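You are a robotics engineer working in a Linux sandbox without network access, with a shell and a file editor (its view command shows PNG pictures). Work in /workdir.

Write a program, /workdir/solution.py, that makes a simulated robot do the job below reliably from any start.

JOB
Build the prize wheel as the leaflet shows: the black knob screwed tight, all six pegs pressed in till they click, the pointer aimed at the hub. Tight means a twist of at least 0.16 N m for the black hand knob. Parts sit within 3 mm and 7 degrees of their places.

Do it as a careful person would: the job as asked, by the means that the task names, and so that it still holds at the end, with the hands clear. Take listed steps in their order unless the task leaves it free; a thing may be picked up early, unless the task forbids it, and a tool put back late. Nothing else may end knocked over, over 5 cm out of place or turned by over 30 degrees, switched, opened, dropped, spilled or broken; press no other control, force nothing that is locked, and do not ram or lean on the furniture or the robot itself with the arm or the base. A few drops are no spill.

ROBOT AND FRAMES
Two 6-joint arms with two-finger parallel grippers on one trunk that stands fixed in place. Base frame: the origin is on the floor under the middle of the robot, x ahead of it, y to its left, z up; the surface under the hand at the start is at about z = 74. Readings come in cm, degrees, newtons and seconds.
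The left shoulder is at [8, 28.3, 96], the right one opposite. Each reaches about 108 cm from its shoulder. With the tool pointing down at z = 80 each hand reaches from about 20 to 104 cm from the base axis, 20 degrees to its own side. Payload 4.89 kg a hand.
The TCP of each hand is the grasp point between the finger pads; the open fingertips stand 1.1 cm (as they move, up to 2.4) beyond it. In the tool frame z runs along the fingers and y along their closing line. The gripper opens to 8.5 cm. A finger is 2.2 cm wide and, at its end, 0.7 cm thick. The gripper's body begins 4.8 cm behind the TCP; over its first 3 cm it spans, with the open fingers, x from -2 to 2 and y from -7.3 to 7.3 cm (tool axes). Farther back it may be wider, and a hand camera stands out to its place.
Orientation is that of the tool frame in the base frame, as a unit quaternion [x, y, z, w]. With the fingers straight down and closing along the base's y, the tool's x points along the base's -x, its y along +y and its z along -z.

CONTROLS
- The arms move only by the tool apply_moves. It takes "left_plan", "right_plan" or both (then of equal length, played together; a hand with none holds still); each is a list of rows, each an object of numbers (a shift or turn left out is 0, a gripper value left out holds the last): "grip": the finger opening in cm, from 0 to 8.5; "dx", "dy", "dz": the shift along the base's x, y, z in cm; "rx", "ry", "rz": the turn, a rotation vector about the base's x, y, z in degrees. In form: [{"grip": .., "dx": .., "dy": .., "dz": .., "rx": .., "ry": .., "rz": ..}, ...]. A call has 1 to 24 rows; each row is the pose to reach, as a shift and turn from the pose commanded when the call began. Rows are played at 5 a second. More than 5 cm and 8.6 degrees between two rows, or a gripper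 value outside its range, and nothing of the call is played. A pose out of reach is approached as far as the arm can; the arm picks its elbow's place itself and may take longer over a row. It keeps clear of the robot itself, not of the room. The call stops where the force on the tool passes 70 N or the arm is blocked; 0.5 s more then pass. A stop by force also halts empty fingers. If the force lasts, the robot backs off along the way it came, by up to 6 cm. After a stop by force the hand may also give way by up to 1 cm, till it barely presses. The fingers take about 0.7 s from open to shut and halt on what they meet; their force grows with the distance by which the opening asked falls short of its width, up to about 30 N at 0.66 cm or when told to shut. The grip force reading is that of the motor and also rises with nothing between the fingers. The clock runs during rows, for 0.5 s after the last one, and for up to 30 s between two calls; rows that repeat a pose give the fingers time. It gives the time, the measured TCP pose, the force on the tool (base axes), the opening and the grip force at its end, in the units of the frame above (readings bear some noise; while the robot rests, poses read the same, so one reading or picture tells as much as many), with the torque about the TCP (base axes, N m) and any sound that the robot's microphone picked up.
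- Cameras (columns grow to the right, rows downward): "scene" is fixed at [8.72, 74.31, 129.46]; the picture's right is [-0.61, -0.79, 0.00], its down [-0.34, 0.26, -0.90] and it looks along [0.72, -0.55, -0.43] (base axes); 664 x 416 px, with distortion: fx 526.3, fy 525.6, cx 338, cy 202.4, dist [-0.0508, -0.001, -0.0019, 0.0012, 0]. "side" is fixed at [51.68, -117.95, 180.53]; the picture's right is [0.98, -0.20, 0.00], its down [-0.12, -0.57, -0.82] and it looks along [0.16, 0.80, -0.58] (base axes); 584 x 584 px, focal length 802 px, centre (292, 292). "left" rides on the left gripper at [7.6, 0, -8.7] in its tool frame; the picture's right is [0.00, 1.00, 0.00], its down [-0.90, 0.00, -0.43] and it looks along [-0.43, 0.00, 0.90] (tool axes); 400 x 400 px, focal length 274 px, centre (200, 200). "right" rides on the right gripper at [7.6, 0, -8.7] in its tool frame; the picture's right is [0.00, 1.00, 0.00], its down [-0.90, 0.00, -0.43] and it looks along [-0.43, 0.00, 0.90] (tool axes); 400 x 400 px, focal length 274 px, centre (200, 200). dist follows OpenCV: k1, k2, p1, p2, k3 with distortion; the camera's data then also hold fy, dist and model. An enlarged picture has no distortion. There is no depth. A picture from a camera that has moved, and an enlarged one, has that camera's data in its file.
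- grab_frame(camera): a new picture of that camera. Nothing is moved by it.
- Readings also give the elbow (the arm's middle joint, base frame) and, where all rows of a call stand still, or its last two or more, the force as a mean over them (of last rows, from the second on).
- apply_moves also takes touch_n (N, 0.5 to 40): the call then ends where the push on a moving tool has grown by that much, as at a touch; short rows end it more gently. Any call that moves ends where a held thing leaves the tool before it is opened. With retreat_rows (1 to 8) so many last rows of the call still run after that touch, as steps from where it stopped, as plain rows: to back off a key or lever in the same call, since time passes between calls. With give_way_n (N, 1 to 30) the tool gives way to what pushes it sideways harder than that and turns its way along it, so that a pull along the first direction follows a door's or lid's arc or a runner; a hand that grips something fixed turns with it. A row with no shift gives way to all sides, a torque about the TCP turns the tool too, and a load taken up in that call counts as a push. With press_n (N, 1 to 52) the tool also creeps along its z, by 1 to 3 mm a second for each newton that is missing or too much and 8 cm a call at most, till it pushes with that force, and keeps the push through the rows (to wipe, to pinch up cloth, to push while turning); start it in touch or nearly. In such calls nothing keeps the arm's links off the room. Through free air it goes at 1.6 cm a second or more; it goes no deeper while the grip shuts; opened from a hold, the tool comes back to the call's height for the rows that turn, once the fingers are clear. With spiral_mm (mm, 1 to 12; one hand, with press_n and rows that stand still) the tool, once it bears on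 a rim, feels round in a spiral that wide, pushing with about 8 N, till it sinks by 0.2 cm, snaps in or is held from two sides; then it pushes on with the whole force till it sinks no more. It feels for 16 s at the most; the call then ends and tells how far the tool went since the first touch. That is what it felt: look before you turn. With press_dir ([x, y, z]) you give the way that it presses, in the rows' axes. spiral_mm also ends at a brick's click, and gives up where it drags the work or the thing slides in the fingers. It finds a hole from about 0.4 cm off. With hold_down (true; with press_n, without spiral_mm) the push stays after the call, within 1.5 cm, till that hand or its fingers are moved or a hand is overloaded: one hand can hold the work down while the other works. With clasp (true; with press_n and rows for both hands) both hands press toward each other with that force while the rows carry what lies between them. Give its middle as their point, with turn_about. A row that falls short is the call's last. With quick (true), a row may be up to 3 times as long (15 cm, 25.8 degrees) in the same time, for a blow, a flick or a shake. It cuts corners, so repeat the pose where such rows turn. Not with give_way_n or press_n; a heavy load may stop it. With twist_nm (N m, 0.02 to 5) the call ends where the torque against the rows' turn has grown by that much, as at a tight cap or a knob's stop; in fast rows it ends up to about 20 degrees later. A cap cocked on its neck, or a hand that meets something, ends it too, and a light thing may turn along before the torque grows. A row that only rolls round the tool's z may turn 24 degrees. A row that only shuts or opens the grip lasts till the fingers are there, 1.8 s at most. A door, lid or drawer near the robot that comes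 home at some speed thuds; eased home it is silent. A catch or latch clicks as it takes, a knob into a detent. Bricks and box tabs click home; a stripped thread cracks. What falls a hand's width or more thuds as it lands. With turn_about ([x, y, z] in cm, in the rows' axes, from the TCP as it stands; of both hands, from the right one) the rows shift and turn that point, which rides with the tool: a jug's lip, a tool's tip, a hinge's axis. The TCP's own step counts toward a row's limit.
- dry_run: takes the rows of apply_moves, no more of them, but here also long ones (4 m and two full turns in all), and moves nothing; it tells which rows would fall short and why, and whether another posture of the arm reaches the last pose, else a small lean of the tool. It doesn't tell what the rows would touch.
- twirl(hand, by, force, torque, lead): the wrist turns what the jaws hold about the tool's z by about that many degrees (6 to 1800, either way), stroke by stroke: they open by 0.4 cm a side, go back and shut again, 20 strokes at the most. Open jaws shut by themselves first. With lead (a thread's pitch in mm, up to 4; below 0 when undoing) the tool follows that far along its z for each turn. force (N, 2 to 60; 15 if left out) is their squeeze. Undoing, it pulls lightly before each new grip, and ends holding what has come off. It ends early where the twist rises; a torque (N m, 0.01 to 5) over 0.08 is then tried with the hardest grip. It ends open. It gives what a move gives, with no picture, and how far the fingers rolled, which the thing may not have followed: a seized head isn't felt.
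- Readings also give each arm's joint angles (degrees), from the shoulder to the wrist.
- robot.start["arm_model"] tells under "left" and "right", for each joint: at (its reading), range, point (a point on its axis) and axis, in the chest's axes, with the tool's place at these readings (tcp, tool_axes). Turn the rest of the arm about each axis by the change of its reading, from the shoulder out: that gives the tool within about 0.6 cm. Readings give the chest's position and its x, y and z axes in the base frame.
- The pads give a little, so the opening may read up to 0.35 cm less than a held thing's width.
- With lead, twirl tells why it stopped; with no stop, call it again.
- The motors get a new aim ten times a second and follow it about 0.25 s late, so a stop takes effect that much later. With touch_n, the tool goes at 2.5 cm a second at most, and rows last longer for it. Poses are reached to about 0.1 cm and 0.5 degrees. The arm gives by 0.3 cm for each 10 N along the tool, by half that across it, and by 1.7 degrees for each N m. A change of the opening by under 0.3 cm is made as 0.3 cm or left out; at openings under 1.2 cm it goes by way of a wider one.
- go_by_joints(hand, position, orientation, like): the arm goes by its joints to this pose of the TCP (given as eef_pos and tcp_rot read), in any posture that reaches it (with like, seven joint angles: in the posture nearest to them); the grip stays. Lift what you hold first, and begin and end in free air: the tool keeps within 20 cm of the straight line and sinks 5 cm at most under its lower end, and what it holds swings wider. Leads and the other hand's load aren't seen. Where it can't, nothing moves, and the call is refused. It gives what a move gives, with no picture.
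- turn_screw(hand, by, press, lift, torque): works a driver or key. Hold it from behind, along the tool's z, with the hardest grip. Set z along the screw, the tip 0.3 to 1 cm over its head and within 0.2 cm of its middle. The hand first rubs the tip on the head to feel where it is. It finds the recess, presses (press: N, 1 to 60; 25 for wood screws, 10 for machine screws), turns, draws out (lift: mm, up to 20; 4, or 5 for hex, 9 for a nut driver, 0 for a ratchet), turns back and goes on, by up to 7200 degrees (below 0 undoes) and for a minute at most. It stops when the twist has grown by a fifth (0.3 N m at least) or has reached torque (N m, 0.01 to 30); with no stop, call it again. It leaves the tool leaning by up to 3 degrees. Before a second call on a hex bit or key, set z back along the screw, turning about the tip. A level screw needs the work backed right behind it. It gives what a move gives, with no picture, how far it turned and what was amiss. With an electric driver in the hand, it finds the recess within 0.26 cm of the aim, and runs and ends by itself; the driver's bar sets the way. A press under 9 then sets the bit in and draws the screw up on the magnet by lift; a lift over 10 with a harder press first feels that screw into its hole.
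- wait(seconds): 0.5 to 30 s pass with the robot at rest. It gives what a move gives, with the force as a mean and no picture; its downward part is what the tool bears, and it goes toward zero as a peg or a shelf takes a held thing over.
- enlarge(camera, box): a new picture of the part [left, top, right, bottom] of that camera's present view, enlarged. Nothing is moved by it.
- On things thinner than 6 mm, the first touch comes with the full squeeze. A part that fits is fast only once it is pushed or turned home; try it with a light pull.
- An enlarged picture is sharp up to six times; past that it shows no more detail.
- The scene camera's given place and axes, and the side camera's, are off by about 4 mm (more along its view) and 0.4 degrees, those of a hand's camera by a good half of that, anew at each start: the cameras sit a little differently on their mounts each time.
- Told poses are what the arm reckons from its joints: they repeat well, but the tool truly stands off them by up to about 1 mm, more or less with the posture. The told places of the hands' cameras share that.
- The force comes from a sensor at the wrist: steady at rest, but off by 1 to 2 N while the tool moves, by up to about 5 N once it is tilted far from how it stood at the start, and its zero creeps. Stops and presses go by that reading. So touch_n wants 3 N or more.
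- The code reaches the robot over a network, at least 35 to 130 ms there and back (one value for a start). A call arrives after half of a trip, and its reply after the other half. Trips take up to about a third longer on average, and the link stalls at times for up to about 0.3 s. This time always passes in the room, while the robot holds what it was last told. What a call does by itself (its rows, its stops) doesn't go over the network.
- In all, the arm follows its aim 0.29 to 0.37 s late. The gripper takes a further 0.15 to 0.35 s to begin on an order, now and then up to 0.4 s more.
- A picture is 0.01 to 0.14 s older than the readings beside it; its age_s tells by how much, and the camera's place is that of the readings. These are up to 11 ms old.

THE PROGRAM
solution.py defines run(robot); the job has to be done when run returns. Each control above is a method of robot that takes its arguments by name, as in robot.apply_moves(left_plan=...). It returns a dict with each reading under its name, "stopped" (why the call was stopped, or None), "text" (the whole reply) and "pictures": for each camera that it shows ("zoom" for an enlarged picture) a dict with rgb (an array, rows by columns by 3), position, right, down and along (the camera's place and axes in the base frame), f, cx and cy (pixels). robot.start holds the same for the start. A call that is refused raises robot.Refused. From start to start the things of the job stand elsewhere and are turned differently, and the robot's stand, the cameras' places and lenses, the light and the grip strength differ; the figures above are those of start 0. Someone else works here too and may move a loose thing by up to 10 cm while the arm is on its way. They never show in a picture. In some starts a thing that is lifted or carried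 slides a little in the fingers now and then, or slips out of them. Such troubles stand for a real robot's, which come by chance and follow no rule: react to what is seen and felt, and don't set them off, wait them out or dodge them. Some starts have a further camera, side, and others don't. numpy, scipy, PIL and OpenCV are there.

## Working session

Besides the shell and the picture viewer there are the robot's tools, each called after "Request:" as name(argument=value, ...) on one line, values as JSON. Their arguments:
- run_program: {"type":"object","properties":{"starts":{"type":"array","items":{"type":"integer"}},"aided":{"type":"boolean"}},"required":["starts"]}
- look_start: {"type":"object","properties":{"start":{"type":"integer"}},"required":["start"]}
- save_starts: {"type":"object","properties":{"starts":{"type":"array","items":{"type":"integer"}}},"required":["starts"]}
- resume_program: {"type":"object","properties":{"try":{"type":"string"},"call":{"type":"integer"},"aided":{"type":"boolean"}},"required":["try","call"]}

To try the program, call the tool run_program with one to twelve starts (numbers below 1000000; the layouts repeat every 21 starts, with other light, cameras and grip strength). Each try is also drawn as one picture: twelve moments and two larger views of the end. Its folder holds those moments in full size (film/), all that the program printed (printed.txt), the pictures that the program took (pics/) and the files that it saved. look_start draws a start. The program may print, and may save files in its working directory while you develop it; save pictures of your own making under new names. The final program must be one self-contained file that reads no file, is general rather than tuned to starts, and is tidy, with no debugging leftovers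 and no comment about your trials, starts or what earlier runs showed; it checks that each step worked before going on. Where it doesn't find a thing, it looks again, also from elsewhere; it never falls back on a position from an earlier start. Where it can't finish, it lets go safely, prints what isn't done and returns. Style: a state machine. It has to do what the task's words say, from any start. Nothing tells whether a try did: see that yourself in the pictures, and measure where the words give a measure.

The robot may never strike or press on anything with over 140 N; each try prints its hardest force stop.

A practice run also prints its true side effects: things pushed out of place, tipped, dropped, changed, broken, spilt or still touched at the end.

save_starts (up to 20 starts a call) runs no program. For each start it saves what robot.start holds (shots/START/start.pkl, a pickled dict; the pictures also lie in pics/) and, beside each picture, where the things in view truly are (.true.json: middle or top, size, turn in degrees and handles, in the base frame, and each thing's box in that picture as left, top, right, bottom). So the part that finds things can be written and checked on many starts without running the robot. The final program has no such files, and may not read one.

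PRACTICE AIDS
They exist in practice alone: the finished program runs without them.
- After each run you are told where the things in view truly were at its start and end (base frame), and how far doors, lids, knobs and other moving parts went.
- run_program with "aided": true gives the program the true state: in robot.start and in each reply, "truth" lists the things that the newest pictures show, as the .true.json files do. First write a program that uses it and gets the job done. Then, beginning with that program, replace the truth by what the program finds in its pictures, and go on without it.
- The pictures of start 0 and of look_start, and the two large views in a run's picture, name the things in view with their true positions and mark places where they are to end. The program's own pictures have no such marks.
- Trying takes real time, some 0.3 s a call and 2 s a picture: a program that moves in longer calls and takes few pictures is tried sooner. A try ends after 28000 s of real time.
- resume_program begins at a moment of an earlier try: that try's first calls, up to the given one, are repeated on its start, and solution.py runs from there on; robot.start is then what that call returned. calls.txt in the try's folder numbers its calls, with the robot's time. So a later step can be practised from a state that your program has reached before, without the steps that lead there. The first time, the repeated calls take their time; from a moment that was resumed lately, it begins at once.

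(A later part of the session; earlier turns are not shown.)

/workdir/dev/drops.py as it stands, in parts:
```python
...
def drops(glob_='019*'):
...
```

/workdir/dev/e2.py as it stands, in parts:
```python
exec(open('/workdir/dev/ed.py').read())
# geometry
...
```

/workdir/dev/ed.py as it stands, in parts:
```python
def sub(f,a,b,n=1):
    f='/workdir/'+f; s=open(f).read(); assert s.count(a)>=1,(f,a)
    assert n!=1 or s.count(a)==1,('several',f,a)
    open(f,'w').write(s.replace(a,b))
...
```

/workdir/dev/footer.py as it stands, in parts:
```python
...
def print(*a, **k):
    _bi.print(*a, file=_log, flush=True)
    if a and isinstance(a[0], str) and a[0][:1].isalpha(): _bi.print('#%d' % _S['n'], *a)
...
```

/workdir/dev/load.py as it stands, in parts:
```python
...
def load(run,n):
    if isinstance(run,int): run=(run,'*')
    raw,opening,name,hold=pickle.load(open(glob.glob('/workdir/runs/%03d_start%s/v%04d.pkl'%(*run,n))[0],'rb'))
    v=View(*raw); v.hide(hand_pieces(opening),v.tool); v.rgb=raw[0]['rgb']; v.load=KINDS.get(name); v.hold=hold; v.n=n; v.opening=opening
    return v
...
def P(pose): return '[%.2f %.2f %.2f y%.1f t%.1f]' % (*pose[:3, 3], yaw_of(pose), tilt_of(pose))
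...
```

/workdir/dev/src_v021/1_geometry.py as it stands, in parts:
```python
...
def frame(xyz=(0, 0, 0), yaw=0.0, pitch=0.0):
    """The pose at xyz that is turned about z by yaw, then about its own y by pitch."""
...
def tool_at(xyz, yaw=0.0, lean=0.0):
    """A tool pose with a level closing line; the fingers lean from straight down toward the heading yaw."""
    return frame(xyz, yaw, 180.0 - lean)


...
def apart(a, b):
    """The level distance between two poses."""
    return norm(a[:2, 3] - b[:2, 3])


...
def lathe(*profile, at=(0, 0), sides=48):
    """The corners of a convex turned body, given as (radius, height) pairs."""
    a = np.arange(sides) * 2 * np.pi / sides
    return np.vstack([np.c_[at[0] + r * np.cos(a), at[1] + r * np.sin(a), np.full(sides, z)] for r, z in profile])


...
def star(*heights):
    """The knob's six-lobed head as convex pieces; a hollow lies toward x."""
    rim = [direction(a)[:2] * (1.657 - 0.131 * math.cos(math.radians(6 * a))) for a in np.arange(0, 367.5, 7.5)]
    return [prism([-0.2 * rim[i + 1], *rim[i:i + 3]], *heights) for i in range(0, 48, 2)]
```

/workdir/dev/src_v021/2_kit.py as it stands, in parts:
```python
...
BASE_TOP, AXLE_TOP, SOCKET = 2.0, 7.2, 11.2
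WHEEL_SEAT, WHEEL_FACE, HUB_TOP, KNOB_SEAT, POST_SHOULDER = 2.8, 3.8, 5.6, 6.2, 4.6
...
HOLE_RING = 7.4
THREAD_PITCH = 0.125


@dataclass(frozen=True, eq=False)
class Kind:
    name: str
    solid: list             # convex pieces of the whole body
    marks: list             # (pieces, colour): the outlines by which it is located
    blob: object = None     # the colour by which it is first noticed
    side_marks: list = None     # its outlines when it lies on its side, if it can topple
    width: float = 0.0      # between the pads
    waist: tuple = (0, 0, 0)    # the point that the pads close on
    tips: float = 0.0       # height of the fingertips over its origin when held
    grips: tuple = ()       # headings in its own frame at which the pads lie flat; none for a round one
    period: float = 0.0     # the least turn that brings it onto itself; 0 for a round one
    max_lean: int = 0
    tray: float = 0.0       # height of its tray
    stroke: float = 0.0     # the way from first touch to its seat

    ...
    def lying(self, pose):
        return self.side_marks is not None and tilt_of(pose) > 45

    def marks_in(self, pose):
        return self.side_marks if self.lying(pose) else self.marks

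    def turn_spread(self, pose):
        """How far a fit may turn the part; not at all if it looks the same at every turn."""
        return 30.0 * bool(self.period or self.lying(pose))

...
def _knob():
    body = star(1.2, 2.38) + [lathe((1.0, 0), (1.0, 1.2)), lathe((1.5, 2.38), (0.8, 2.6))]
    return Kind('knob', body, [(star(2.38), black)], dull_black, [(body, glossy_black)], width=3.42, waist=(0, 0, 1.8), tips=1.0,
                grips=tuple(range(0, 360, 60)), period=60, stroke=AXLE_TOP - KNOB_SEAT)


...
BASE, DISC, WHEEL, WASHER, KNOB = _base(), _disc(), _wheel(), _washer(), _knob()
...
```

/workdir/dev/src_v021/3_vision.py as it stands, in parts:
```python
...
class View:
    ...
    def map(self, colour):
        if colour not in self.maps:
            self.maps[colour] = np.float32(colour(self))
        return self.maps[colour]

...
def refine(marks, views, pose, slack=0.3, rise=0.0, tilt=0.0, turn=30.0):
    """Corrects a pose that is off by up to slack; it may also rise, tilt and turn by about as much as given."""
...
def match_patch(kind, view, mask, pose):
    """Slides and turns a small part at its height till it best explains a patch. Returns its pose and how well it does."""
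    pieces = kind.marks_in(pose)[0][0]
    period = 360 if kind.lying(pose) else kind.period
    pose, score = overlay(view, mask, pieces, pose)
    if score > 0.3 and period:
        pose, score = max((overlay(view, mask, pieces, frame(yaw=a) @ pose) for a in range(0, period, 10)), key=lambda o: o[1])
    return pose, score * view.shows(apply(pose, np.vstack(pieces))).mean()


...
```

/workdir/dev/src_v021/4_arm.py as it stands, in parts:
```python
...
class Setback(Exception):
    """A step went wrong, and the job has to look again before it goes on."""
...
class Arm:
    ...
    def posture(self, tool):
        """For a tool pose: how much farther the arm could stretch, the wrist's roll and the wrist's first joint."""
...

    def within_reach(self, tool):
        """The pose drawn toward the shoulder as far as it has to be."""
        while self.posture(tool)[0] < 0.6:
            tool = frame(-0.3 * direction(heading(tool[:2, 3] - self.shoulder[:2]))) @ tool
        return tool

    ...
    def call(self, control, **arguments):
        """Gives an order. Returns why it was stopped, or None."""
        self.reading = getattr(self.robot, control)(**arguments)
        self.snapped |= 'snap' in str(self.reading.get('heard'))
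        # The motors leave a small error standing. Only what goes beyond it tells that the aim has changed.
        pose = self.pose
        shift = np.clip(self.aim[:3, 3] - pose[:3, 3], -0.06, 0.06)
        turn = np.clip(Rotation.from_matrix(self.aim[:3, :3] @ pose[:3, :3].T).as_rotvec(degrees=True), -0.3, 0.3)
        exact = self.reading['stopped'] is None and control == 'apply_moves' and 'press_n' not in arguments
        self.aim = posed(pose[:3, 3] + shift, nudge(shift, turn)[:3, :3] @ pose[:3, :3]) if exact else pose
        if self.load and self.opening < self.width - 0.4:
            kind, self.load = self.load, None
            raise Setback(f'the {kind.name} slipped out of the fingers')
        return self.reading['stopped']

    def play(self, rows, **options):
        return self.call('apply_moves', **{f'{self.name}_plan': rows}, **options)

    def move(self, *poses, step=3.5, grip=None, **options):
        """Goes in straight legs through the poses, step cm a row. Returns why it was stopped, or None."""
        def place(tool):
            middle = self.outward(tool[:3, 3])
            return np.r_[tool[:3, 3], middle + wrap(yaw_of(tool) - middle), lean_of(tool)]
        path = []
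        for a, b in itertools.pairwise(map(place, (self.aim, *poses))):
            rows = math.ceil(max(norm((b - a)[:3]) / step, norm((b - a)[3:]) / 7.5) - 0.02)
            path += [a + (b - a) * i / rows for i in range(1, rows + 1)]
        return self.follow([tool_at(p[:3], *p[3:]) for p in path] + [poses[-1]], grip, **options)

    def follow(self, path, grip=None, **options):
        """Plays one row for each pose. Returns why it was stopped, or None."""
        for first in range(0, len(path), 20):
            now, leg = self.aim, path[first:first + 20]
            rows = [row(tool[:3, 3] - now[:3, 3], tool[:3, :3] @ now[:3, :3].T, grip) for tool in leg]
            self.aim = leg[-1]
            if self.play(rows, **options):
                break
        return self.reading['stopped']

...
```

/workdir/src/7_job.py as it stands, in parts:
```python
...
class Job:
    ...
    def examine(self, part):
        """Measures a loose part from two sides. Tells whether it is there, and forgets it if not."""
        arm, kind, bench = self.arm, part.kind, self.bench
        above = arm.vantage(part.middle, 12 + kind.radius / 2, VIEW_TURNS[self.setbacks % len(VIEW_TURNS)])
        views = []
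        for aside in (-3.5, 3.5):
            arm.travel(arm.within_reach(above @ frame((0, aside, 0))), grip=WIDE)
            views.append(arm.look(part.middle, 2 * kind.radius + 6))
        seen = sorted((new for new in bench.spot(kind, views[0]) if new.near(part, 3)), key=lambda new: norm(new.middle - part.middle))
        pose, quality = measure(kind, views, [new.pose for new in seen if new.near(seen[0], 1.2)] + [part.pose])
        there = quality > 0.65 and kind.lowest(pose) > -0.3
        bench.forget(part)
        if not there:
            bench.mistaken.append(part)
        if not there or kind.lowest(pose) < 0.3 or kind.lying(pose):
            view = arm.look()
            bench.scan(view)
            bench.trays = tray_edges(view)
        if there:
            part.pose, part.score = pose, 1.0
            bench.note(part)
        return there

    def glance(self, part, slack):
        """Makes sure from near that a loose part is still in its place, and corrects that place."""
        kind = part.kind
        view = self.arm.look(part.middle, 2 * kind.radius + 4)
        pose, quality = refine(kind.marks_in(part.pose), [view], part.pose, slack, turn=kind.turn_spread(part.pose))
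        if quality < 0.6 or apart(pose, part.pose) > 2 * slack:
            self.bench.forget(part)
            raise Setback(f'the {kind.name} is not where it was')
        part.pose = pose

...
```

```bash
cd /workdir; cat dev/ed.py dev/load.py dev/footer.py dev/exp_drop.py dev/mkdrop.sh dev/t19.py dev/brief.py; ls runs | tail -20
```

```text
def sub(f,a,b,n=1):
    f='/workdir/'+f; s=open(f).read(); assert s.count(a)>=1,(f,a)
    assert n!=1 or s.count(a)==1,('several',f,a)
    open(f,'w').write(s.replace(a,b))
def between(f,a,b,new):
    f='/workdir/'+f; s=open(f).read(); i=s.index(a); j=s.index(b,i) if b else len(s); open(f,'w').write(s[:i]+new+s[j:])
G,K,V,A,P,B,J=['src/'+x for x in ('1_geometry.py','2_kit.py','3_vision.py','4_arm.py','5_plan.py','6_bench.py','7_job.py')]
import pickle, glob, sys
exec(''.join(open(f).read() for f in sorted(glob.glob('/workdir/src/[1-9]_*.py'))))
np.set_printoptions(precision=2,suppress=True,linewidth=200)
KINDS={k.name:k for k in (BASE,DISC,WHEEL,WASHER,KNOB,PEG,POST,POINTER)}
def load(run,n):
    if isinstance(run,int): run=(run,'*')
    raw,opening,name,hold=pickle.load(open(glob.glob('/workdir/runs/%03d_start%s/v%04d.pkl'%(*run,n))[0],'rb'))
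    v=View(*raw); v.hide(hand_pieces(opening),v.tool); v.rgb=raw[0]['rgb']; v.load=KINDS.get(name); v.hold=hold; v.n=n; v.opening=opening
    return v
def show(ims,cols=4,size=400):
    out=[]
    for im in ims:
        if im.ndim==2: im=np.dstack([np.uint8(np.clip(im,0,1)*255)]*3)
        out.append(cv2.resize(im,(size,size),interpolation=cv2.INTER_CUBIC))
    while len(out)%cols: out.append(np.zeros_like(out[0]))
    cv2.imwrite('/workdir/dev/a.png',np.vstack([np.hstack(out[i:i+cols]) for i in range(0,len(out),cols)])[...,::-1])
def pic(v): return np.uint8(255*(v.rgb/255.)**.75)
def P(pose): return '[%.2f %.2f %.2f y%.1f t%.1f]' % (*pose[:3, 3], yaw_of(pose), tilt_of(pose))
def draw(v,pieces,pose,im=None,col=(255,0,255)):
    im=pic(v).copy() if im is None else im
    for p in outline(v,pieces,inv(v.eye)@pose)[1]: cv2.circle(im,tuple(np.int32(p)),1,col,-1)
    return im


# ======================= development logging =======================
import time as _time, traceback as _tb, pickle as _pk, sys as _sys
np.set_printoptions(precision=2, suppress=True, linewidth=220)
_S = {'n': 0, 'truth': {}, 'pic': 0}
import builtins as _bi
_log = open('log.txt', 'w')
def print(*a, **k):
    _bi.print(*a, file=_log, flush=True)
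    if a and isinstance(a[0], str) and a[0][:1].isalpha(): _bi.print('#%d' % _S['n'], *a)
def _p(pose): return '[%.2f %.2f %.2f y%.1f t%.1f]' % (*pose[:3, 3], yaw_of(pose), tilt_of(pose))
def _t(pose): return '[%.2f %.2f %.2f y%.1f l%.1f]' % (*pose[:3, 3], yaw_of(pose), lean_of(pose))
_call = Arm.call
def call(self, control, **a):
    try: return _call(self, control, **a)
    finally: _logcall(self, a)
def _logcall(self, a):
    _S['n'] += 1; R = self.reading; r = R['stopped']
    extra = [l for l in R['text'].split('\n') if l.strip() and not l.startswith(('left_', 'right_', 'chest', 'time_s', 'left joints', 'right joints', 'stopped in', 'truth'))]
    o = {k: v for k, v in a.items() if not k.endswith('_plan') and k != 'press_dir'}
    print('   #%d t%.0f %s %s %s F%s T%s o%.2f %s %s' % (_S['n'], R['time_s'], self.name[0], o or '', _t(self.pose), self.force, R[self.name + '_torque'], self.opening, ('STOP ' + r[:330].replace('the force on the tool changed by as much as was asked; the commanded pose now lies on the row\'s line, as far along as the tool got', 'touch')) if r else '', extra or ''))
Arm.call = call
_View = View.__init__
def vinit(self, picture, *a):
    _View(self, picture, *a); self.rgb = picture['rgb']; _S['n'] += 1; self.n = _S['n']
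    self.raw = ({k: picture[k] for k in ('rgb', 'f', 'cx', 'cy')}, *a)
View.__init__ = vinit
_look = Arm.look
def look(self, *a):
    v = _look(self, *a)
    _pk.dump((v.raw, self.opening, self.load and self.load.name, self.hold), open('v%04d.pkl' % v.n, 'wb'))
    return v
Arm.look = look
_fit = fit
def fit(marks, views, place, spread, reach=12, values=None):
    v, q = _fit(marks, views, place, spread, reach, values)
    if _S.get('quiet'): return v, q
    for view in views:
        im = cv2.resize(np.uint8(255 * (view.rgb / 255.) ** .75), None, fx=1.5, fy=1.5, interpolation=cv2.INTER_CUBIC)
        for pieces, colour in marks:
            t = trace(view, pieces, None, place(v, view), 3); px = view.pixels(apply(place(v, view), t.points)); g = t.gaps(place(v, view))
            for p, w, gg in zip(px, t.weights, g): cv2.circle(im, tuple(np.int32(p * 1.5)), 1, (0, 255, 0) if w > .5 and abs(gg) < 2 else (255, 0, 0), -1)
        _S['pic'] += 1; cv2.imwrite('f%04d_%03d_%s_%02d.jpg' % (view.n, _S['pic'], marks[0][1].__name__, q * 99), im[..., ::-1])
    print('      fit v%d %s q%.2f' % (views[0].n, marks[0][1].__name__, q), v)
    return v, q
_refine = refine
def refine(*a, **k):
    p, q = _refine(*a, **k); _S.get('quiet') or print('        ->', _p(p)); return p, q
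def _wrap(name):
    f = getattr(Job, name)
    def g(self):
        print('== %s %s  cpu %.0f' % (name, self.step.kind.name if self.step else '', _time.process_time()))
        r = f(self)
        if name == 'survey': print('   base', _p(self.bench.base)); [print('   ', s.kind.name, _p(s.pose), '%.2f' % s.score) for s in self.bench.loose]
        if name == 'find': print('   chose', _p(self.part.pose), '%.2f' % self.part.score, 'of', ['%.0f,%.0f,%.1f:%.2f' % (*s.pose[:3, 3], s.score) for s in self.bench.sightings(self.step.kind)])
        if name == 'plan': print('   grasp', self.grasp.arm.name, _t(self.grasp.tool), '%.1f' % self.grasp.cost, self.grasp.snug, self.rest is not None and _p(self.rest))
        if name == 'calibrate': print('   tables', [a.table for a in self.arms])
        return r
    setattr(Job, name, g)
for _s in State:
    if hasattr(Job, _s.name.lower()): _wrap(_s.name.lower())
_gap = Job.gap
def gap(self):
    g = _gap(self)
    if _S.get('gap') != _S['n']: print('      gap %.2f' % g)
    _S['gap'] = _S['n']; return g
Job.gap = gap
_aim = Job.aim
def aim(self):
    arm = self.arm; kind = arm.load
    try:
        return _aim(self)
    finally:
        tr = arm.robot.last.get('truth')
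        if tr and arm.load:
            tr = tr['things'] if isinstance(tr, dict) else tr
            mid = apply(arm.pose @ arm.hold, (-.36 if kind is POINTER else 0, 0, (kind.top + kind.bottom) / 2)) + (0, 0, 74)
            t = min((t for t in tr if 'centre' in t), key=lambda t: norm(np.array(t['centre']) - mid) + 50 * (kind.name not in t['name']))
            d = arm.pose[:3, :3].T @ (np.array(t['centre']) - mid)
            print('      HOLD v%d %s true offset' % (_S['n'], kind.name), d, 'yaw', t.get('yaw'), 'tilt', t.get('tilt'), 'SLID' if norm(d) > .2 else '')
Job.aim = aim
_measure = measure
def measure(kind, views, guesses):
    _S['quiet'] = True
    p, q = _measure(kind, views, guesses); _S['quiet'] = False
    print('      measure v%d %s %d guesses -> %s q%.2f' % (views[0].n, kind.name, len(guesses), _p(p), q)); return p, q
class _Robot:
    def __init__(self, robot): self.r, self.start, self.Refused, self.last = robot, robot.start, robot.Refused, robot.start
    def __getattr__(self, name):
        def f(**k):
            self.last = getattr(self.r, name)(**k); return self.last
        return f
def run(robot):
    robot = _Robot(robot)
    try:
        Job(robot).run()
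    except Exception:
        print(' ' + _tb.format_exc()); print('CRASH', _tb.format_exc().strip().split('\n')[-1])

# ---- experiment: let parts go on their way
import random as _rnd
_CHANCE = CHANCES
def _maybe_drop(state):
    def g(self):
        arm, kind = self.arm, self.step.kind
        if self.step in _S.setdefault('tried', []): return state(self)
        _S['tried'].append(self.step)
        if _rnd.random() > _CHANCE.get(kind.name, 0): return state(self)
        arm.go(arm.aloft(arm.aim))
        a, b = arm.aim[:3, 3], (self.bench.seat(self.step) if self.rest is None else self.rest)[:3, 3]
        goal = arm.within_reach(frame((*((b - a) * _rnd.uniform(0.1, 1.0))[:2], 0)) @ arm.aim)
        n = max(int(norm(goal[:3, 3] - a) / 2.5), 3)
        path = [frame((goal[:3, 3] - a) * i / n) @ arm.aim for i in range(1, n + 1)][-22:]
        rows = [row(t[:3, 3] - a, np.eye(3), kind.width + 2 if i >= len(path) - 3 else None) for i, t in enumerate(path)]
        arm.aim = path[-1]; arm.play(rows)
        print('DROP', kind.name, 'at', goal[:2, 3])
        arm.set_grip(0)
    return g
Job.aim = _maybe_drop(Job.aim)
Job.set_down = _maybe_drop(Job.set_down)
#!/bin/bash
cd /workdir; ./build.sh; sed "s/CHANCES/$1/" dev/exp_drop.py >> solution.py
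exec(open('/workdir/dev/t9.py').read().split("if __name__")[0]); exec(open('/workdir/dev/drops.py').read())
J=job_for(17); print(J.arms[0].posture(tool_at((74.67,.83,14.27),-55.2,-25.9)))
ims=[]
def dr(v,pose):
    im=cv2.resize(pic(v),None,fx=3,fy=3,interpolation=cv2.INTER_CUBIC)
    t=trace(v,KNOB.solid,glossy_black,inv(v.eye)@pose,5); g=t.gaps(inv(v.eye)@pose)
    for p,w,gg in zip(v.project(apply(pose,t.points)),t.weights,g): cv2.circle(im,tuple(np.int32(p*3)),2,(255,0,255) if w<.5 or abs(gg)>3.5 else (0,255,255),-1)
    c=np.int32(v.project(apply(pose,KNOB.waist))*3); r=int(v.scale(pose[:3,3])*3*2.6); return im[max(c[1]-r,0):c[1]+r,max(c[0]-r,0):c[0]+r]
for run,ns,pose in (((21,14),(252,254,260,179,181),frame((79.93,5.66,5.42),-109.3,90)),((21,14),(713,715,728),frame((66.6,6.87,1.62),-108.3,90))):
    vs=[load(run,n) for n in ns]
    pose,q=refine(KNOB.side_marks,vs,pose,.3,rise=1); print(P(pose),q)
    ims+=[dr(v,pose) for v in vs]
show(ims,4,400)
import sys,re,glob
# brief.py runglob : one line per step
for f in sorted(glob.glob('/workdir/runs/'+sys.argv[1]+'/log.txt')):
    print('##',f.split('/')[-2]); line=''; st=''; L=open(f).read().split('\n')
    for i,l in enumerate(L):
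        if l.startswith('=='):
            st=l.split()[1]
            if st=='find': print(line); line='%s:'%l.split()[2][:4]
            if st in('set_down','recover','click','review'): line+=' <%s>'%st
            continue
        m=re.match(r'\s+#(\d+) t(\d+) (\w)',l)
        if m:
            n,arm=m[1],m[3]
            if 'spiral' in l: line+=' SPIRAL#'+n
            if 'heard' in l: line+=' '+'/'.join(re.findall(r"heard: ([\w ,]+)",l))
            if 'left the tool' in l: line+=' DROP#'+n
            if 'out of reach' in l: line+=' REACH#'+n
            if 'TWIST' in l or 'torque grew' in l: line+=' tw'
            if st=='tighten' and 'o3.' in l and 'twist_nm' not in l and ' tw' in line: line+=' '+re.search(r'T\[[^\]]*, (\S+)\]',l)[1]
            if st=='pick' and 'touch_n' in l: line+=' %s#%s l%s'%(arm,n,re.search(r' l(-?\d+)',l[l.index('['):])[1])
        m=re.match(r'\s+gap (\S+)',l)
        if m: line+=' g'+m[1]
        m=re.match(r'\s+fit v(\d+) (\w+) q(\S+)',l)
        if m and float(m[3])<0.7 and '->' in L[i+1]: line+=' (v%s %s %s)'%(m[1],m[2],m[3])
        if 'SLID' in l: line+=' SLID'+re.search(r'v\d+',l)[0]+re.search(r'\[.*\]',l)[0]+l[l.index('tilt'):].split('SLID')[0]
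        if l[:1].isalpha(): line+=' !!'+l[:70]
        if st=='check' and 'painted' in l and '->' in L[i+1] and len(L)>i+3 and 'off_cloth' in L[i+2]:
            y=[float(re.search(r'y(\S+)',x)[1]) for x in (L[i+1],L[i+3])]; line+=' w%+.0f'%((y[0]-y[1]+180)%360-180)
    print(line)
017_start1
017_start2
017_start3
017_start4
017_start5
017_start6
017_start8
017_start9
018_start10
018_start11
018_start12
019_start10
019_start11
019_start12
020_start13
020_start17
020_start2
021_start14
021_start17
021_start7
```

```bash
cd /workdir; grep -h -m3 "out of reach" runs/021*/log.txt | cut -c1-700; grep -h -o "\['[^]]*\]$" runs/02*/log.txt | sed 's/[0-9.]\+/N/g' | sort | uniq -c | sort -rn | head -20; cat dev/t9.py | head -50; cat dev/drops.py | head -50
```

```text
   #454 t944 l  [74.67 0.83 14.27 y-55.2 l-25.9] F[1.3 0.7 0.4] T[-0.13, 0.12, 0.11] o1.30  ['left hand out of reach, approached as far as the arm can: row 1 (row 1: joint 3 at its end (1 is at the shoulder); short by 0.5 cm and 5.0 degrees)']
   #456 t946 l  [74.96 1.42 14.07 y-57.2 l-27.0] F[ 2.   0.6 -0.2] T[-0.06, 0.24, 0.15] o1.30  ['left hand out of reach, approached as far as the arm can: row 1 (row 1: joint 3 at its end (1 is at the shoulder); short by 0.7 cm and 3.0 degrees)']
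   #457 t948 l {'touch_n': 5} [75.59 2.87 13.24 y-62.2 l-29.7] F[1.5 0.9 0.5] T[-0.14, 0.15, 0.14] o1.30  ['left hand out of reach, approached as far as the arm can: row 8 (row 8: joint 3 at its end (1 is at the shoulder); short by 0.3 cm and 1.0 degrees)']
     23 ['heard: snap']
     23 ['N,-N,N:N']
     21 ['left hand out of reach, approached as far as the arm can: row N (row N: joint N at its end (N is at the shoulder); short by N cm and N degrees)']
     16 ['N,N,N:N']
     11 ['N,N,-N:N']
      6 ['heard: thud']
      4 ['N,N,N:N', 'N,N,N:N', 'N,N,N:N', 'N,N,N:N', 'N,N,N:N', 'N,N,N:N', 'N,N,N:N', 'N,-N,N:N']
      4 ['N,-N,-N:N']
      3 ['N,-N,N:N', 'N,N,N:N']
      2 ['N,N,N:N', 'N,-N,N:N', 'N,N,N:N', 'N,N,N:N', 'N,N,N:N', 'N,N,N:N', 'N,-N,N:N', 'N,-N,N:N']
      1 ['heard: thud, thud']
      1 ['N,N,N:N', 'N,N,N:N', 'N,N,N:N', 'N,N,N:N', 'N,N,N:N', 'N,N,N:N', 'N,-N,N:N']
      1 ['N,N,N:N', 'N,N,N:N', 'N,N,N:N', 'N,N,N:N', 'N,N,N:N', 'N,-N,N:N']
      1 ['N,N,N:N', 'N,N,N:N', 'N,N,N:N', 'N,N,N:N', 'N,N,N:N', 'N,-N,N:N', 'N,-N,N:N']
      1 ['N,N,N:N', 'N,-N,N:N', 'N,N,N:N', 'N,N,N:N', 'N,N,N:N', 'N,N,N:N', 'N,N,N:N', 'N,-N,N:N']
      1 ['N,N,N:N', 'N,-N,N:N', 'N,N,N:N', 'N,N,N:N', 'N,N,N:N', 'N,N,N:N', 'N,-N,N:N', 'N,-N,N:N', 'N,-N,N:N']
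      1 ['N,N,N:N', 'N,-N,N:N', 'N,-N,N:N', 'N,N,N:N', 'N,N,N:N', 'N,N,N:N', 'N,N,N:N', 'N,N,N:N', 'N,-N,N:N']
      1 ['N,N,N:N', 'N,-N,N:N', 'N,-N,N:N', 'N,N,N:N', 'N,N,N:N', 'N,N,N:N', 'N,N,N:N', 'N,-N,N:N', 'N,N,N:N', 'N,N,N:N', 'N,-N,N:N']
      1 ['N,N,N:N', 'N,-N,N:N', 'N,-N,N:N', 'N,N,N:N', 'N,N,N:N', 'N,N,N:N', 'N,N,N:N', 'N,-N,N:N', 'N,-N,N:N']
      1 ['N,N,N:N', 'N,-N,N:N', 'N,-N,N:N', 'N,N,N:N', 'N,N,N:N', 'N,N,N:N', 'N,N,N:N', 'N,-N,N:N', 'N,-N,N:N', 'N,-N,N:N']
import pickle, json, time, sys
exec(open('/workdir/dev/load.py').read())
N={'base':BASE,'disc':DISC,'rainbow':WHEEL,'washer':WASHER,'knob':KNOB,'peg':PEG,'post':POST,'red pointer':POINTER}
def things(i):
    T={}
    for c in ['scene','left','right','side']:
        for f in glob.glob(f'/workdir/shots/{i}/pics/000_{c}.true.json'):
            for t in json.load(open(f))['things']: T[(t['name'],tuple(t['centre']))]=t
    out=[]
    for t in T.values():
        for n,k in N.items():
            if n in t['name']:
                out.append((k,frame((*t['centre'][:2],k.tray),t['yaw'])@frame((-1.88 if k is BASE else .36 if k is POINTER else 0,0,0))))
    return out
class R: pass
def job_for(i):
    r=R(); r.start=pickle.load(open(f'/workdir/shots/{i}/start.pkl','rb')); J=Job(r); b=J.bench
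    T=things(i); b.base=[p for k,p in T if k is BASE][0]; b.loose=[Sighting(k,p,1.) for k,p in T if k is not BASE]
    return J
if __name__=='__main__':
  for i in range(20):
    J=job_for(i); b=J.bench; o=[]; t0=time.time()
    while J.choose() is State.FIND:
        k=J.step.kind; W={p:J.direct_way(p) for p in b.sightings(k)}; p=min(W,key=lambda p:W[p][0]); c,g=W[p]
        if g:
            hold=inv(g.tool)@p.pose; turn=best_turn(g.arm,k,hold,g.width,b.seat(J.step),b.obstacles(but=p))[1]; y2=yaw_of(b.seat(J.step)@frame(yaw=turn)@inv(hold))
        o.append('%s:%s'%(k.name[:3],'%s%d(%.0f)'%(g.arm.name[0],round(lean_of(g.tool)),c) if g else '--%d'%len(J.grasps(p))))
        b.forget(p); b.enter(J.step,True)
    print(i,'%.0fs'%(time.time()-t0),' '.join(o))
import re
def drops(glob_='019*'):
    out=[]
    for f in sorted(glob.glob('/workdir/runs/'+glob_+'/log.txt')):
        run=tuple(map(int,re.search(r'(\d+)_start(\d+)',f).groups()))
        for l in open(f):
            m=re.match(r'DROPPED (\w+) at \[(.*)\] lies \[(.*)\] yaw (\S+) tilt (\S+) views \[(.*)\]',l)
            if m: out.append(dict(run=run,kind=KINDS[m[1]],at=np.array(m[2].split(),float),c=np.array(m[3].split(),float),yaw=float(m[4]),tilt=float(m[5]),views=list(map(int,m[6].split(',')))))
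    return out
```

```bash
cd /workdir; python3 dev/t19.py; python3 dev/brief.py '021_start14' | cut -c1-400
```

```text
(0.12485755069258175, -27.50725500618579, array([72.36, -3.93, 39.91]))
[79.95 5.62 5.54 y-109.1 t90.0] 0.56922466
[66.62 6.91 1.75 y-108.8 t90.0] 0.70095956
## 021_start14

disc: l#62 l-0 g0.01
whee: l#82 l0 g0.00 w+0
wash: r#104 l3 thud !!DROP washer at [85.44 -2.59] !!aim: the washer slipped out of the fingers <recover>
wash: r#123 l3 g-0.00 w-0
knob: (v141 black 0.00) !!pick: the knob is not where it was <recover>
knob: l#155 l0 !!DROP knob at [80.83  4.94] !!aim: the knob slipped out of the fingers <recover>
knob:
knob:
knob: !!find: the knob is nowhere to be seen <recover>
knob: (v260 glossy_black 0.56) !!pick: the knob is not where it was <recover>
knob:
knob:
knob:
knob: !!find: the knob is nowhere to be seen <recover>
knob:
knob:
knob: !!find: the knob is nowhere to be seen <recover>
knob:
knob:
knob: !!find: the knob is nowhere to be seen <recover>
knob: (v516 glossy_black 0.56) !!pick: the knob is not where it was <recover>
knob:
knob:
knob: !!find: the knob is nowhere to be seen <recover>
knob:
knob:
knob: !!find: the knob is nowhere to be seen <recover>
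knob: (v701 glossy_black 0.67) l#704 l0 <set_down>
knob: l#731 l0 <set_down>
knob: l#757 l0 <set_down> !!not done: knob, peg, peg, peg, peg, peg, peg, post, pointer
```

View /workdir/dev/a.png

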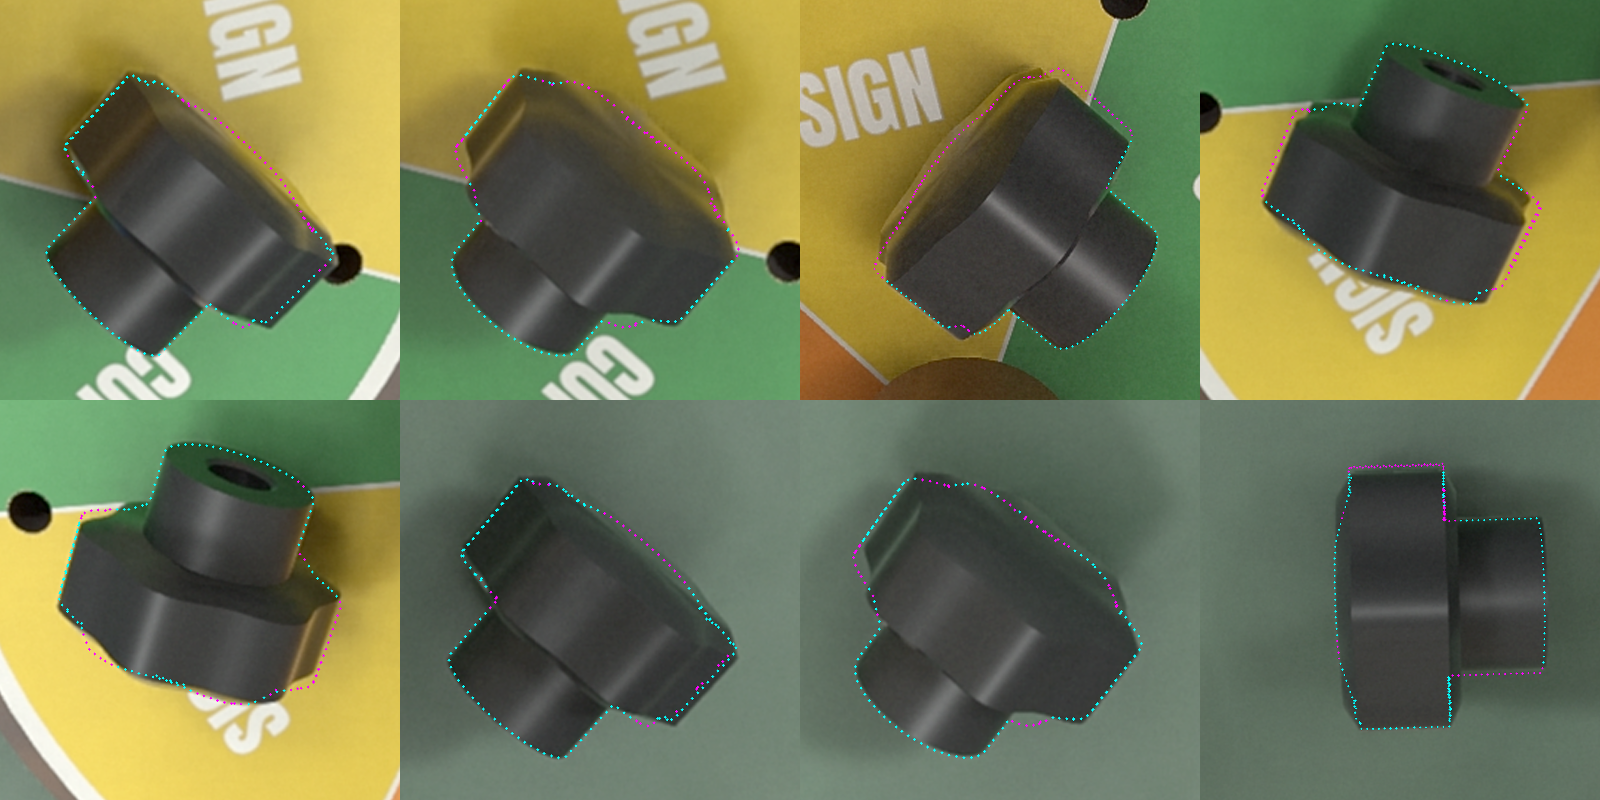

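```bash
cd /workdir; cat dev/t14.py; cat > dev/t20.py <<'EOF'
exec(open('/workdir/dev/t9.py').read().split("if __name__")[0]); exec(open('/workdir/dev/drops.py').read())
for d in drops():
    if d['kind'] is KNOB: print(d['run'],d['c'],d['yaw'],d['tilt'],d['views'])
hub=lathe((1.0,0),(1.0,1.2))
M={'star':star(1.2,2.38)+[hub,lathe((1.5,2.38),(.8,2.6))],
 'round':[hub,lathe((1.5,1.1),(1.68,1.25),(1.68,2.35),(1.3,2.6))],
 'round2':[hub,lathe((1.68,1.2),(1.68,2.38))],
 'round3':[hub,lathe((1.65,1.2),(1.65,2.38),(1.2,2.6))],
 }
for run,ns,pose in (((21,14),(252,254),frame((79.93,5.66,5.42),-109.3,90)),((21,14),(179,181),frame((79.93,5.66,5.42),-109.3,90)),((21,14),(260,),frame((79.93,5.66,5.55),-109.3,90)),((21,14),(713,715),frame((66.6,6.87,1.62),-108.3,90)),((21,14),(728,),frame((66.6,6.87,1.75),-108.3,90))):
    vs=[load(run,n) for n in ns]; print(ns)
    for name,m in M.items():
        for spin in ((0,10,20,30,40,50) if name=='star' else (0,)):
            p,q=refine([(m,glossy_black)],vs,pose@frame(yaw=spin),.3,rise=len(ns)-1); print('  ',name,spin,P(p@frame(yaw=-spin)),'%.2f'%q)
EOF
python3 dev/t20.py
```

```text
exec(open('/workdir/dev/load.py').read()); exec(open('/workdir/dev/drops.py').read())
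import time
ims=[]
def base_of(run):
    L=open('/workdir/runs/%03d_start%d/log.txt'%run).read()
    m=re.findall(r'off_cloth.*\n\s+-> \[(\S+) (\S+) \S+ y(\S+)',L)[-1]; return frame((float(m[0]),float(m[1]),0),float(m[2]))
for i,d in enumerate(drops()):
    k=d['kind']; b=Bench(); b.base=base_of(d['run']); b.wheel=raised(b.base,2.8); t0=time.time()
    far,*vs=[load(d['run'],n) for n in d['views']]
    f=[p for p in b.spot(k,far)]; hit=[p for p in f if norm((p.middle-d['c'])[:2])<2]
    gs=[p for p in b.spot(k,vs[0]) if norm((p.middle-d['c'])[:2])<2.2]
    R=[measure(k,vs,[p.pose for p in gs])] if gs else []
    s='%2d %-7s far %s false %s | '%(i,k.name,['%.2f'%p.score for p in hit],['%.2f'%p.score for p in f if p not in hit and p.pose[2,3]!=k.tray][:4])
    if R:
        pose=R[0][0]; mid=apply(pose,(-.36 if k is POINTER else 0,0,(k.top+k.bottom)/2))
        s+='q %s err %s tilt %.1f (%d) low %.2f %.1fs'%(['%.2f'%r[1] for r in R],mid-d['c'],tilt_of(pose),d['tilt'],k.lowest(pose),time.time()-t0)
        ims.append(draw(vs[0],k.solid,pose))
    else: ims.append(pic(vs[0]))
    print(s)
show(ims,6,270)
(19, 10) [78.4 12.1  5.1] -143.0 0.0 [121, 123, 125]
(19, 11) [73.4  9.9  1.7] -36.0 90.0 [115, 117, 119]
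(19, 12) [81.6 21.3  5.5] -5.0 90.0 [127, 129, 131]
(252, 254)
   star 0 [79.93 5.64 5.46 y-109.6 t90.0] 0.66
   star 10 [79.92 5.61 5.54 y-108.9 t90.0] 0.52
   star 20 [79.90 5.83 5.17 y-112.4 t90.0] 0.43
   star 30 [79.92 5.59 5.56 y-107.8 t90.0] 0.63
   star 40 [79.92 5.60 5.54 y-108.2 t90.0] 0.72
   star 50 [79.91 5.58 5.57 y-108.9 t90.0] 0.71
   round 0 [79.92 5.63 5.50 y-107.0 t90.0] 0.60
   round2 0 [79.93 5.62 5.50 y-108.0 t90.0] 0.60
   round3 0 [79.93 5.62 5.51 y-107.4 t90.0] 0.59
(179, 181)
   star 0 [79.92 5.56 5.35 y-109.2 t90.0] 0.65
   star 10 [79.93 5.44 5.27 y-112.8 t90.0] 0.51
   star 20 [79.90 5.51 5.42 y-113.5 t90.0] 0.49
   star 30 [79.92 5.52 5.35 y-111.9 t90.0] 0.61
   star 40 [79.92 5.53 5.35 y-110.4 t90.0] 0.89
   star 50 [79.93 5.58 5.47 y-108.5 t90.0] 0.85
   round 0 [79.96 5.60 5.44 y-109.7 t90.0] 0.69
   round2 0 [79.96 5.60 5.45 y-109.9 t90.0] 0.75
   round3 0 [79.96 5.62 5.52 y-110.5 t90.0] 0.76
(260,)
   star 0 [79.97 5.69 5.55 y-105.8 t90.0] 0.47
   star 10 [80.07 5.74 5.55 y-106.5 t90.0] 0.49
   star 20 [80.10 5.76 5.55 y-107.5 t90.0] 0.46
   star 30 [79.98 5.70 5.55 y-111.8 t90.0] 0.43
   star 40 [80.00 5.78 5.55 y-109.3 t90.0] 0.62
   star 50 [79.95 5.65 5.55 y-107.0 t90.0] 0.55
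   round 0 [79.95 5.62 5.55 y-108.4 t90.0] 0.62
   round2 0 [79.93 5.64 5.55 y-107.4 t90.0] 0.61
   round3 0 [79.95 5.62 5.55 y-108.3 t90.0] 0.65
(713, 715)
   star 0 [66.61 6.90 1.71 y-109.7 t90.0] 0.76
   star 10 [66.58 6.84 1.91 y-109.3 t90.0] 0.60
   star 20 [66.59 6.85 1.85 y-107.9 t90.0] 0.59
   star 30 [66.62 6.82 1.95 y-106.6 t90.0] 0.70
   star 40 [66.59 6.89 1.74 y-108.0 t90.0] 0.86
   star 50 [66.60 6.88 1.75 y-109.0 t90.0] 0.86
   round 0 [66.60 6.94 1.67 y-107.8 t90.0] 0.67
   round2 0 [66.60 6.93 1.67 y-108.1 t90.0] 0.79
   round3 0 [66.60 6.92 1.70 y-107.6 t90.0] 0.59
(728,)
   star 0 [66.61 6.98 1.75 y-105.8 t90.0] 0.65
   star 10 [66.54 6.95 1.75 y-108.3 t90.0] 0.58
   star 20 [66.54 6.95 1.75 y-109.8 t90.0] 0.67
   star 30 [66.49 6.97 1.75 y-108.6 t90.0] 0.65
   star 40 [66.55 6.95 1.75 y-108.6 t90.0] 0.70
   star 50 [66.55 7.00 1.75 y-106.0 t90.0] 0.69
   round 0 [66.62 6.95 1.75 y-108.8 t90.0] 0.78
   round2 0 [66.59 6.96 1.75 y-107.6 t90.0] 0.88
   round3 0 [66.62 6.95 1.75 y-108.2 t90.0] 0.75
```

```bash
cd /workdir; cat dev/t17.py; python3 dev/t17.py > /tmp/t17_old.txt; tail -30 /tmp/t17_old.txt | cut -c1-250
```

```text
exec(open('/workdir/dev/t9.py').read().split("if __name__")[0])
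import re
S={}; F={}
for f in sorted(glob.glob('/workdir/runs/0*/log.txt')):
    run=tuple(map(int,re.search(r'(\d+)_start(\d+)',f).groups()))
    if run[0]<16 or run[1]%21==20: continue
    L=open(f).read(); m=re.search(r'#(\d+)',L[L.find('== calibrate'):]) if '== calibrate' in L else None
    if not m: continue
    T=things(run[1]%21)
    for n in range(1,int(m[1])):
        if not glob.glob('/workdir/runs/%03d_start%d/v%04d.pkl'%(*run,n)): continue
        v=load(run,n); b=Bench(); b.base=[p for k,p in T if k is BASE][0]; b.loose=[Sighting(k,p,1) for k,p in T if k is WHEEL]
        for k in (DISC,WHEEL,WASHER,KNOB,PEG,POST,POINTER):
            found=b.spot(k,v); true=[Sighting(k,p,1) for kk,p in T if kk is k]
            for t in true:
                if v.shows(apply(t.pose,k.points)).all():
                    hit=[p for p in found if p.near(t,1.5)]
                    S.setdefault(k.name,[]).append((round(float(hit[0].score),2) if hit else 0,run,n,bool(hit) and (k.lying(hit[0].pose) or abs(hit[0].pose[2,3]-k.tray)>.1)))
            F.setdefault(k.name,[]).extend((round(p.score,2),*np.int32(p.middle[:2])) for p in found if not any(p.near(t,2) for t in true))
for k,R in S.items():
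    R.sort(); print(k,len(R),'median',R[len(R)//2][0],'worst',[r[:3] for r in R[:4]],'wrong level',[r[:3] for r in R if r[3]][:5]); print('     false',len(F[k]),[tuple(map(float,x)) for x in sorted(F[k])[::-1][:6]])
disc 23 median 0.97 worst [(0.9, (16, 0), 3), (0.91, (17, 2), 3), (0.91, (20, 2), 3), (0.92, (17, 5), 3)] wrong level []
     false 1 [(0.58, 99.0, 72.0)]
washer 30 median 0.75 worst [(0, (16, 0), 18), (0, (17, 1), 18), (0.63, (19, 10), 18), (0.69, (19, 10), 6)] wrong level []
     false 7 [(0.73, 102.0, 2.0), (0.71, 102.0, 3.0), (0.61, 73.0, 57.0), (0.6, 73.0, 57.0), (0.59, 68.0, 52.0), (0.57, 63.0, 52.0)]
peg 220 median 0.92 worst [(0.58, (19, 10), 6), (0.75, (17, 2), 6), (0.77, (17, 1), 16), (0.78, (20, 2), 6)] wrong level [(0.58, (19, 10), 6), (0.8, (20, 13), 6)]
     false 54 [(0.75, 79.0, -1.0), (0.72, 60.0, 3.0), (0.69, 89.0, 61.0), (0.69, 84.0, 52.0), (0.69, 79.0, 0.0), (0.67, 89.0, 61.0)]
pointer 39 median 0.82 worst [(0.72, (16, 0), 18), (0.73, (19, 10), 18), (0.76, (19, 10), 6), (0.78, (16, 0), 6)] wrong level []
     false 0 []
knob 23 median 0.88 worst [(0.81, (17, 3), 9), (0.82, (21, 14), 21), (0.83, (19, 12), 21), (0.85, (19, 10), 18)] wrong level []
     false 0 []
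post 35 median 0.84 worst [(0.72, (17, 1), 6), (0.76, (17, 3), 18), (0.76, (17, 4), 16), (0.79, (17, 1), 18)] wrong level []
     false 29 [(0.87, 88.0, -16.0), (0.87, 88.0, -22.0), (0.85, 88.0, -11.0), (0.84, 88.0, -11.0), (0.82, 88.0, -11.0), (0.81, 88.0, -25.0)]
wheel 14 median 0.7 worst [(0.58, (17, 6), 3), (0.61, (19, 12), 11), (0.64, (16, 0), 11), (0.64, (21, 14), 11)] wrong level []
     false 0 []
```

```bash
cd /workdir; cat > /tmp/e.py <<'EOF'
exec(open('/workdir/dev/ed.py').read())
sub(K,"""    body = star(1.2, 2.38) + [lathe((1.0, 0), (1.0, 1.2)), lathe((1.5, 2.38), (0.8, 2.6))]
    return Kind('knob', body, [(star(2.38), black)], dull_black, [(body, glossy_black)], width=3.42, waist=(0, 0, 1.8), tips=1.0,
                grips=tuple(range(0, 360, 60)), period=60, stroke=AXLE_TOP - KNOB_SEAT)""",
"""    \"\"\"On its side it can lie at any roll, so there its head counts as round, and fits less well.\"\"\"
    neck = lathe((1.0, 0), (1.0, 1.2))
    side = [([neck, lathe((1.68, 1.2), (1.68, 2.38))], glossy_black)]
    return Kind('knob', [neck, lathe((1.75, 1.2), (1.75, 2.38), (0.8, 2.6))], [(star(2.38), black)], glossy_black, side, side_fit=0.47,
                width=3.42, waist=(0, 0, 1.8), tips=1.0, grips=tuple(range(0, 360, 60)), period=60, stroke=AXLE_TOP - KNOB_SEAT)""")
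sub(K,"""    width: float = 0.0      # between the pads""","""    side_fit: float = FAIR_FIT  # how well these have to fit
    width: float = 0.0      # between the pads""")
sub(K,"THREAD_PITCH = 0.125\n","THREAD_PITCH = 0.125\nFAIR_FIT = 0.62             # the share of a part's outline that has to be found in a picture\n")
sub(K,"""    def turn_spread(self, pose):""","""    def fits(self, pose, quality):
        return quality > (self.side_fit if self.lying(pose) else FAIR_FIT)

    def turn_spread(self, pose):""")
sub(V,"""    pieces = kind.marks_in(pose)[0][0]
    period = 360""","""    pieces = (kind.side_marks or kind.marks)[0][0]
    period = 360""")
sub(J,"there = quality > 0.65 and","there = kind.fits(pose, quality) and")
sub(J,"if quality < 0.6 or apart(pose, part.pose) > 2 * slack:","if not kind.fits(pose, quality) or apart(pose, part.pose) > 2 * slack:")
sub(A,"""    def within_reach(self, tool):""","""    def within_reach(self, tool, margin=0.6):""")
sub(A,"while self.posture(tool)[0] < 0.6:","while self.posture(tool)[0] < margin:")
sub(A,"""        for a, b in itertools.pairwise(map(place, (self.aim, *poses))):
            rows = math.ceil(max(norm((b - a)[:3]) / step, norm((b - a)[3:]) / 7.5) - 0.02)
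            path += [a + (b - a) * i / rows for i in range(1, rows + 1)]
        return self.follow([tool_at(p[:3], *p[3:]) for p in path] + [poses[-1]], grip, **options)""",
"""        for leg in itertools.pairwise((self.aim, *poses)):
            a, b = map(place, leg)
            margin = min(0.6, *(self.posture(end)[0] for end in leg)) - 0.05
            rows = math.ceil(norm((b - a)[:3]) / step + norm((b - a)[3:]) / 7.5 - 0.05)
            path += [self.within_reach(tool_at(p[:3], *p[3:]), margin) for p in np.linspace(a, b, rows + 1)[1:]]
        return self.follow(path + [poses[-1]], grip, **options)""")
sub(A,"""        self.snapped |= 'snap' in str(self.reading.get('heard'))
""","""        self.snapped |= 'snap' in str(self.reading.get('heard'))
        stopped = self.reading['stopped'] or ('out of reach' if 'out of reach' in self.reading['text'] else None)
""")
sub(A,"exact = self.reading['stopped'] is None and control","exact = stopped is None and control")
sub(A,"""            raise Setback(f'the {kind.name} slipped out of the fingers')
        return self.reading['stopped']""","""            raise Setback(f'the {kind.name} slipped out of the fingers')
        return stopped""")
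sub(A,"""            if self.play(rows, **options):
                break
        return self.reading['stopped']""","""            if stopped := self.play(rows, **options):
                return stopped
        return None""")
EOF
python3 /tmp/e.py; python3 dev/t17.py | grep -A1 knob | cut -c1-250; python3 dev/t14.py | grep knob
```

```text
knob 23 median 0.87 worst [(0.78, (17, 3), 9), (0.82, (19, 12), 18), (0.83, (19, 12), 21), (0.84, (17, 1), 18)] wrong level []
     false 0 []
 1 knob    far ['0.75', '0.73'] false [] | q ['1.00'] err [ 0.04 -0.08  0.  ] tilt 0.0 (0) low 3.80 1.2s
11 knob    far ['0.83', '0.72'] false [] | q ['0.82'] err [ 0.02 -0.08  0.05] tilt 90.0 (90) low 0.00 1.1s
21 knob    far ['0.62'] false [] | q ['0.91'] err [-0.08  0.04  0.05] tilt 90.0 (90) low 3.80 0.9s
```

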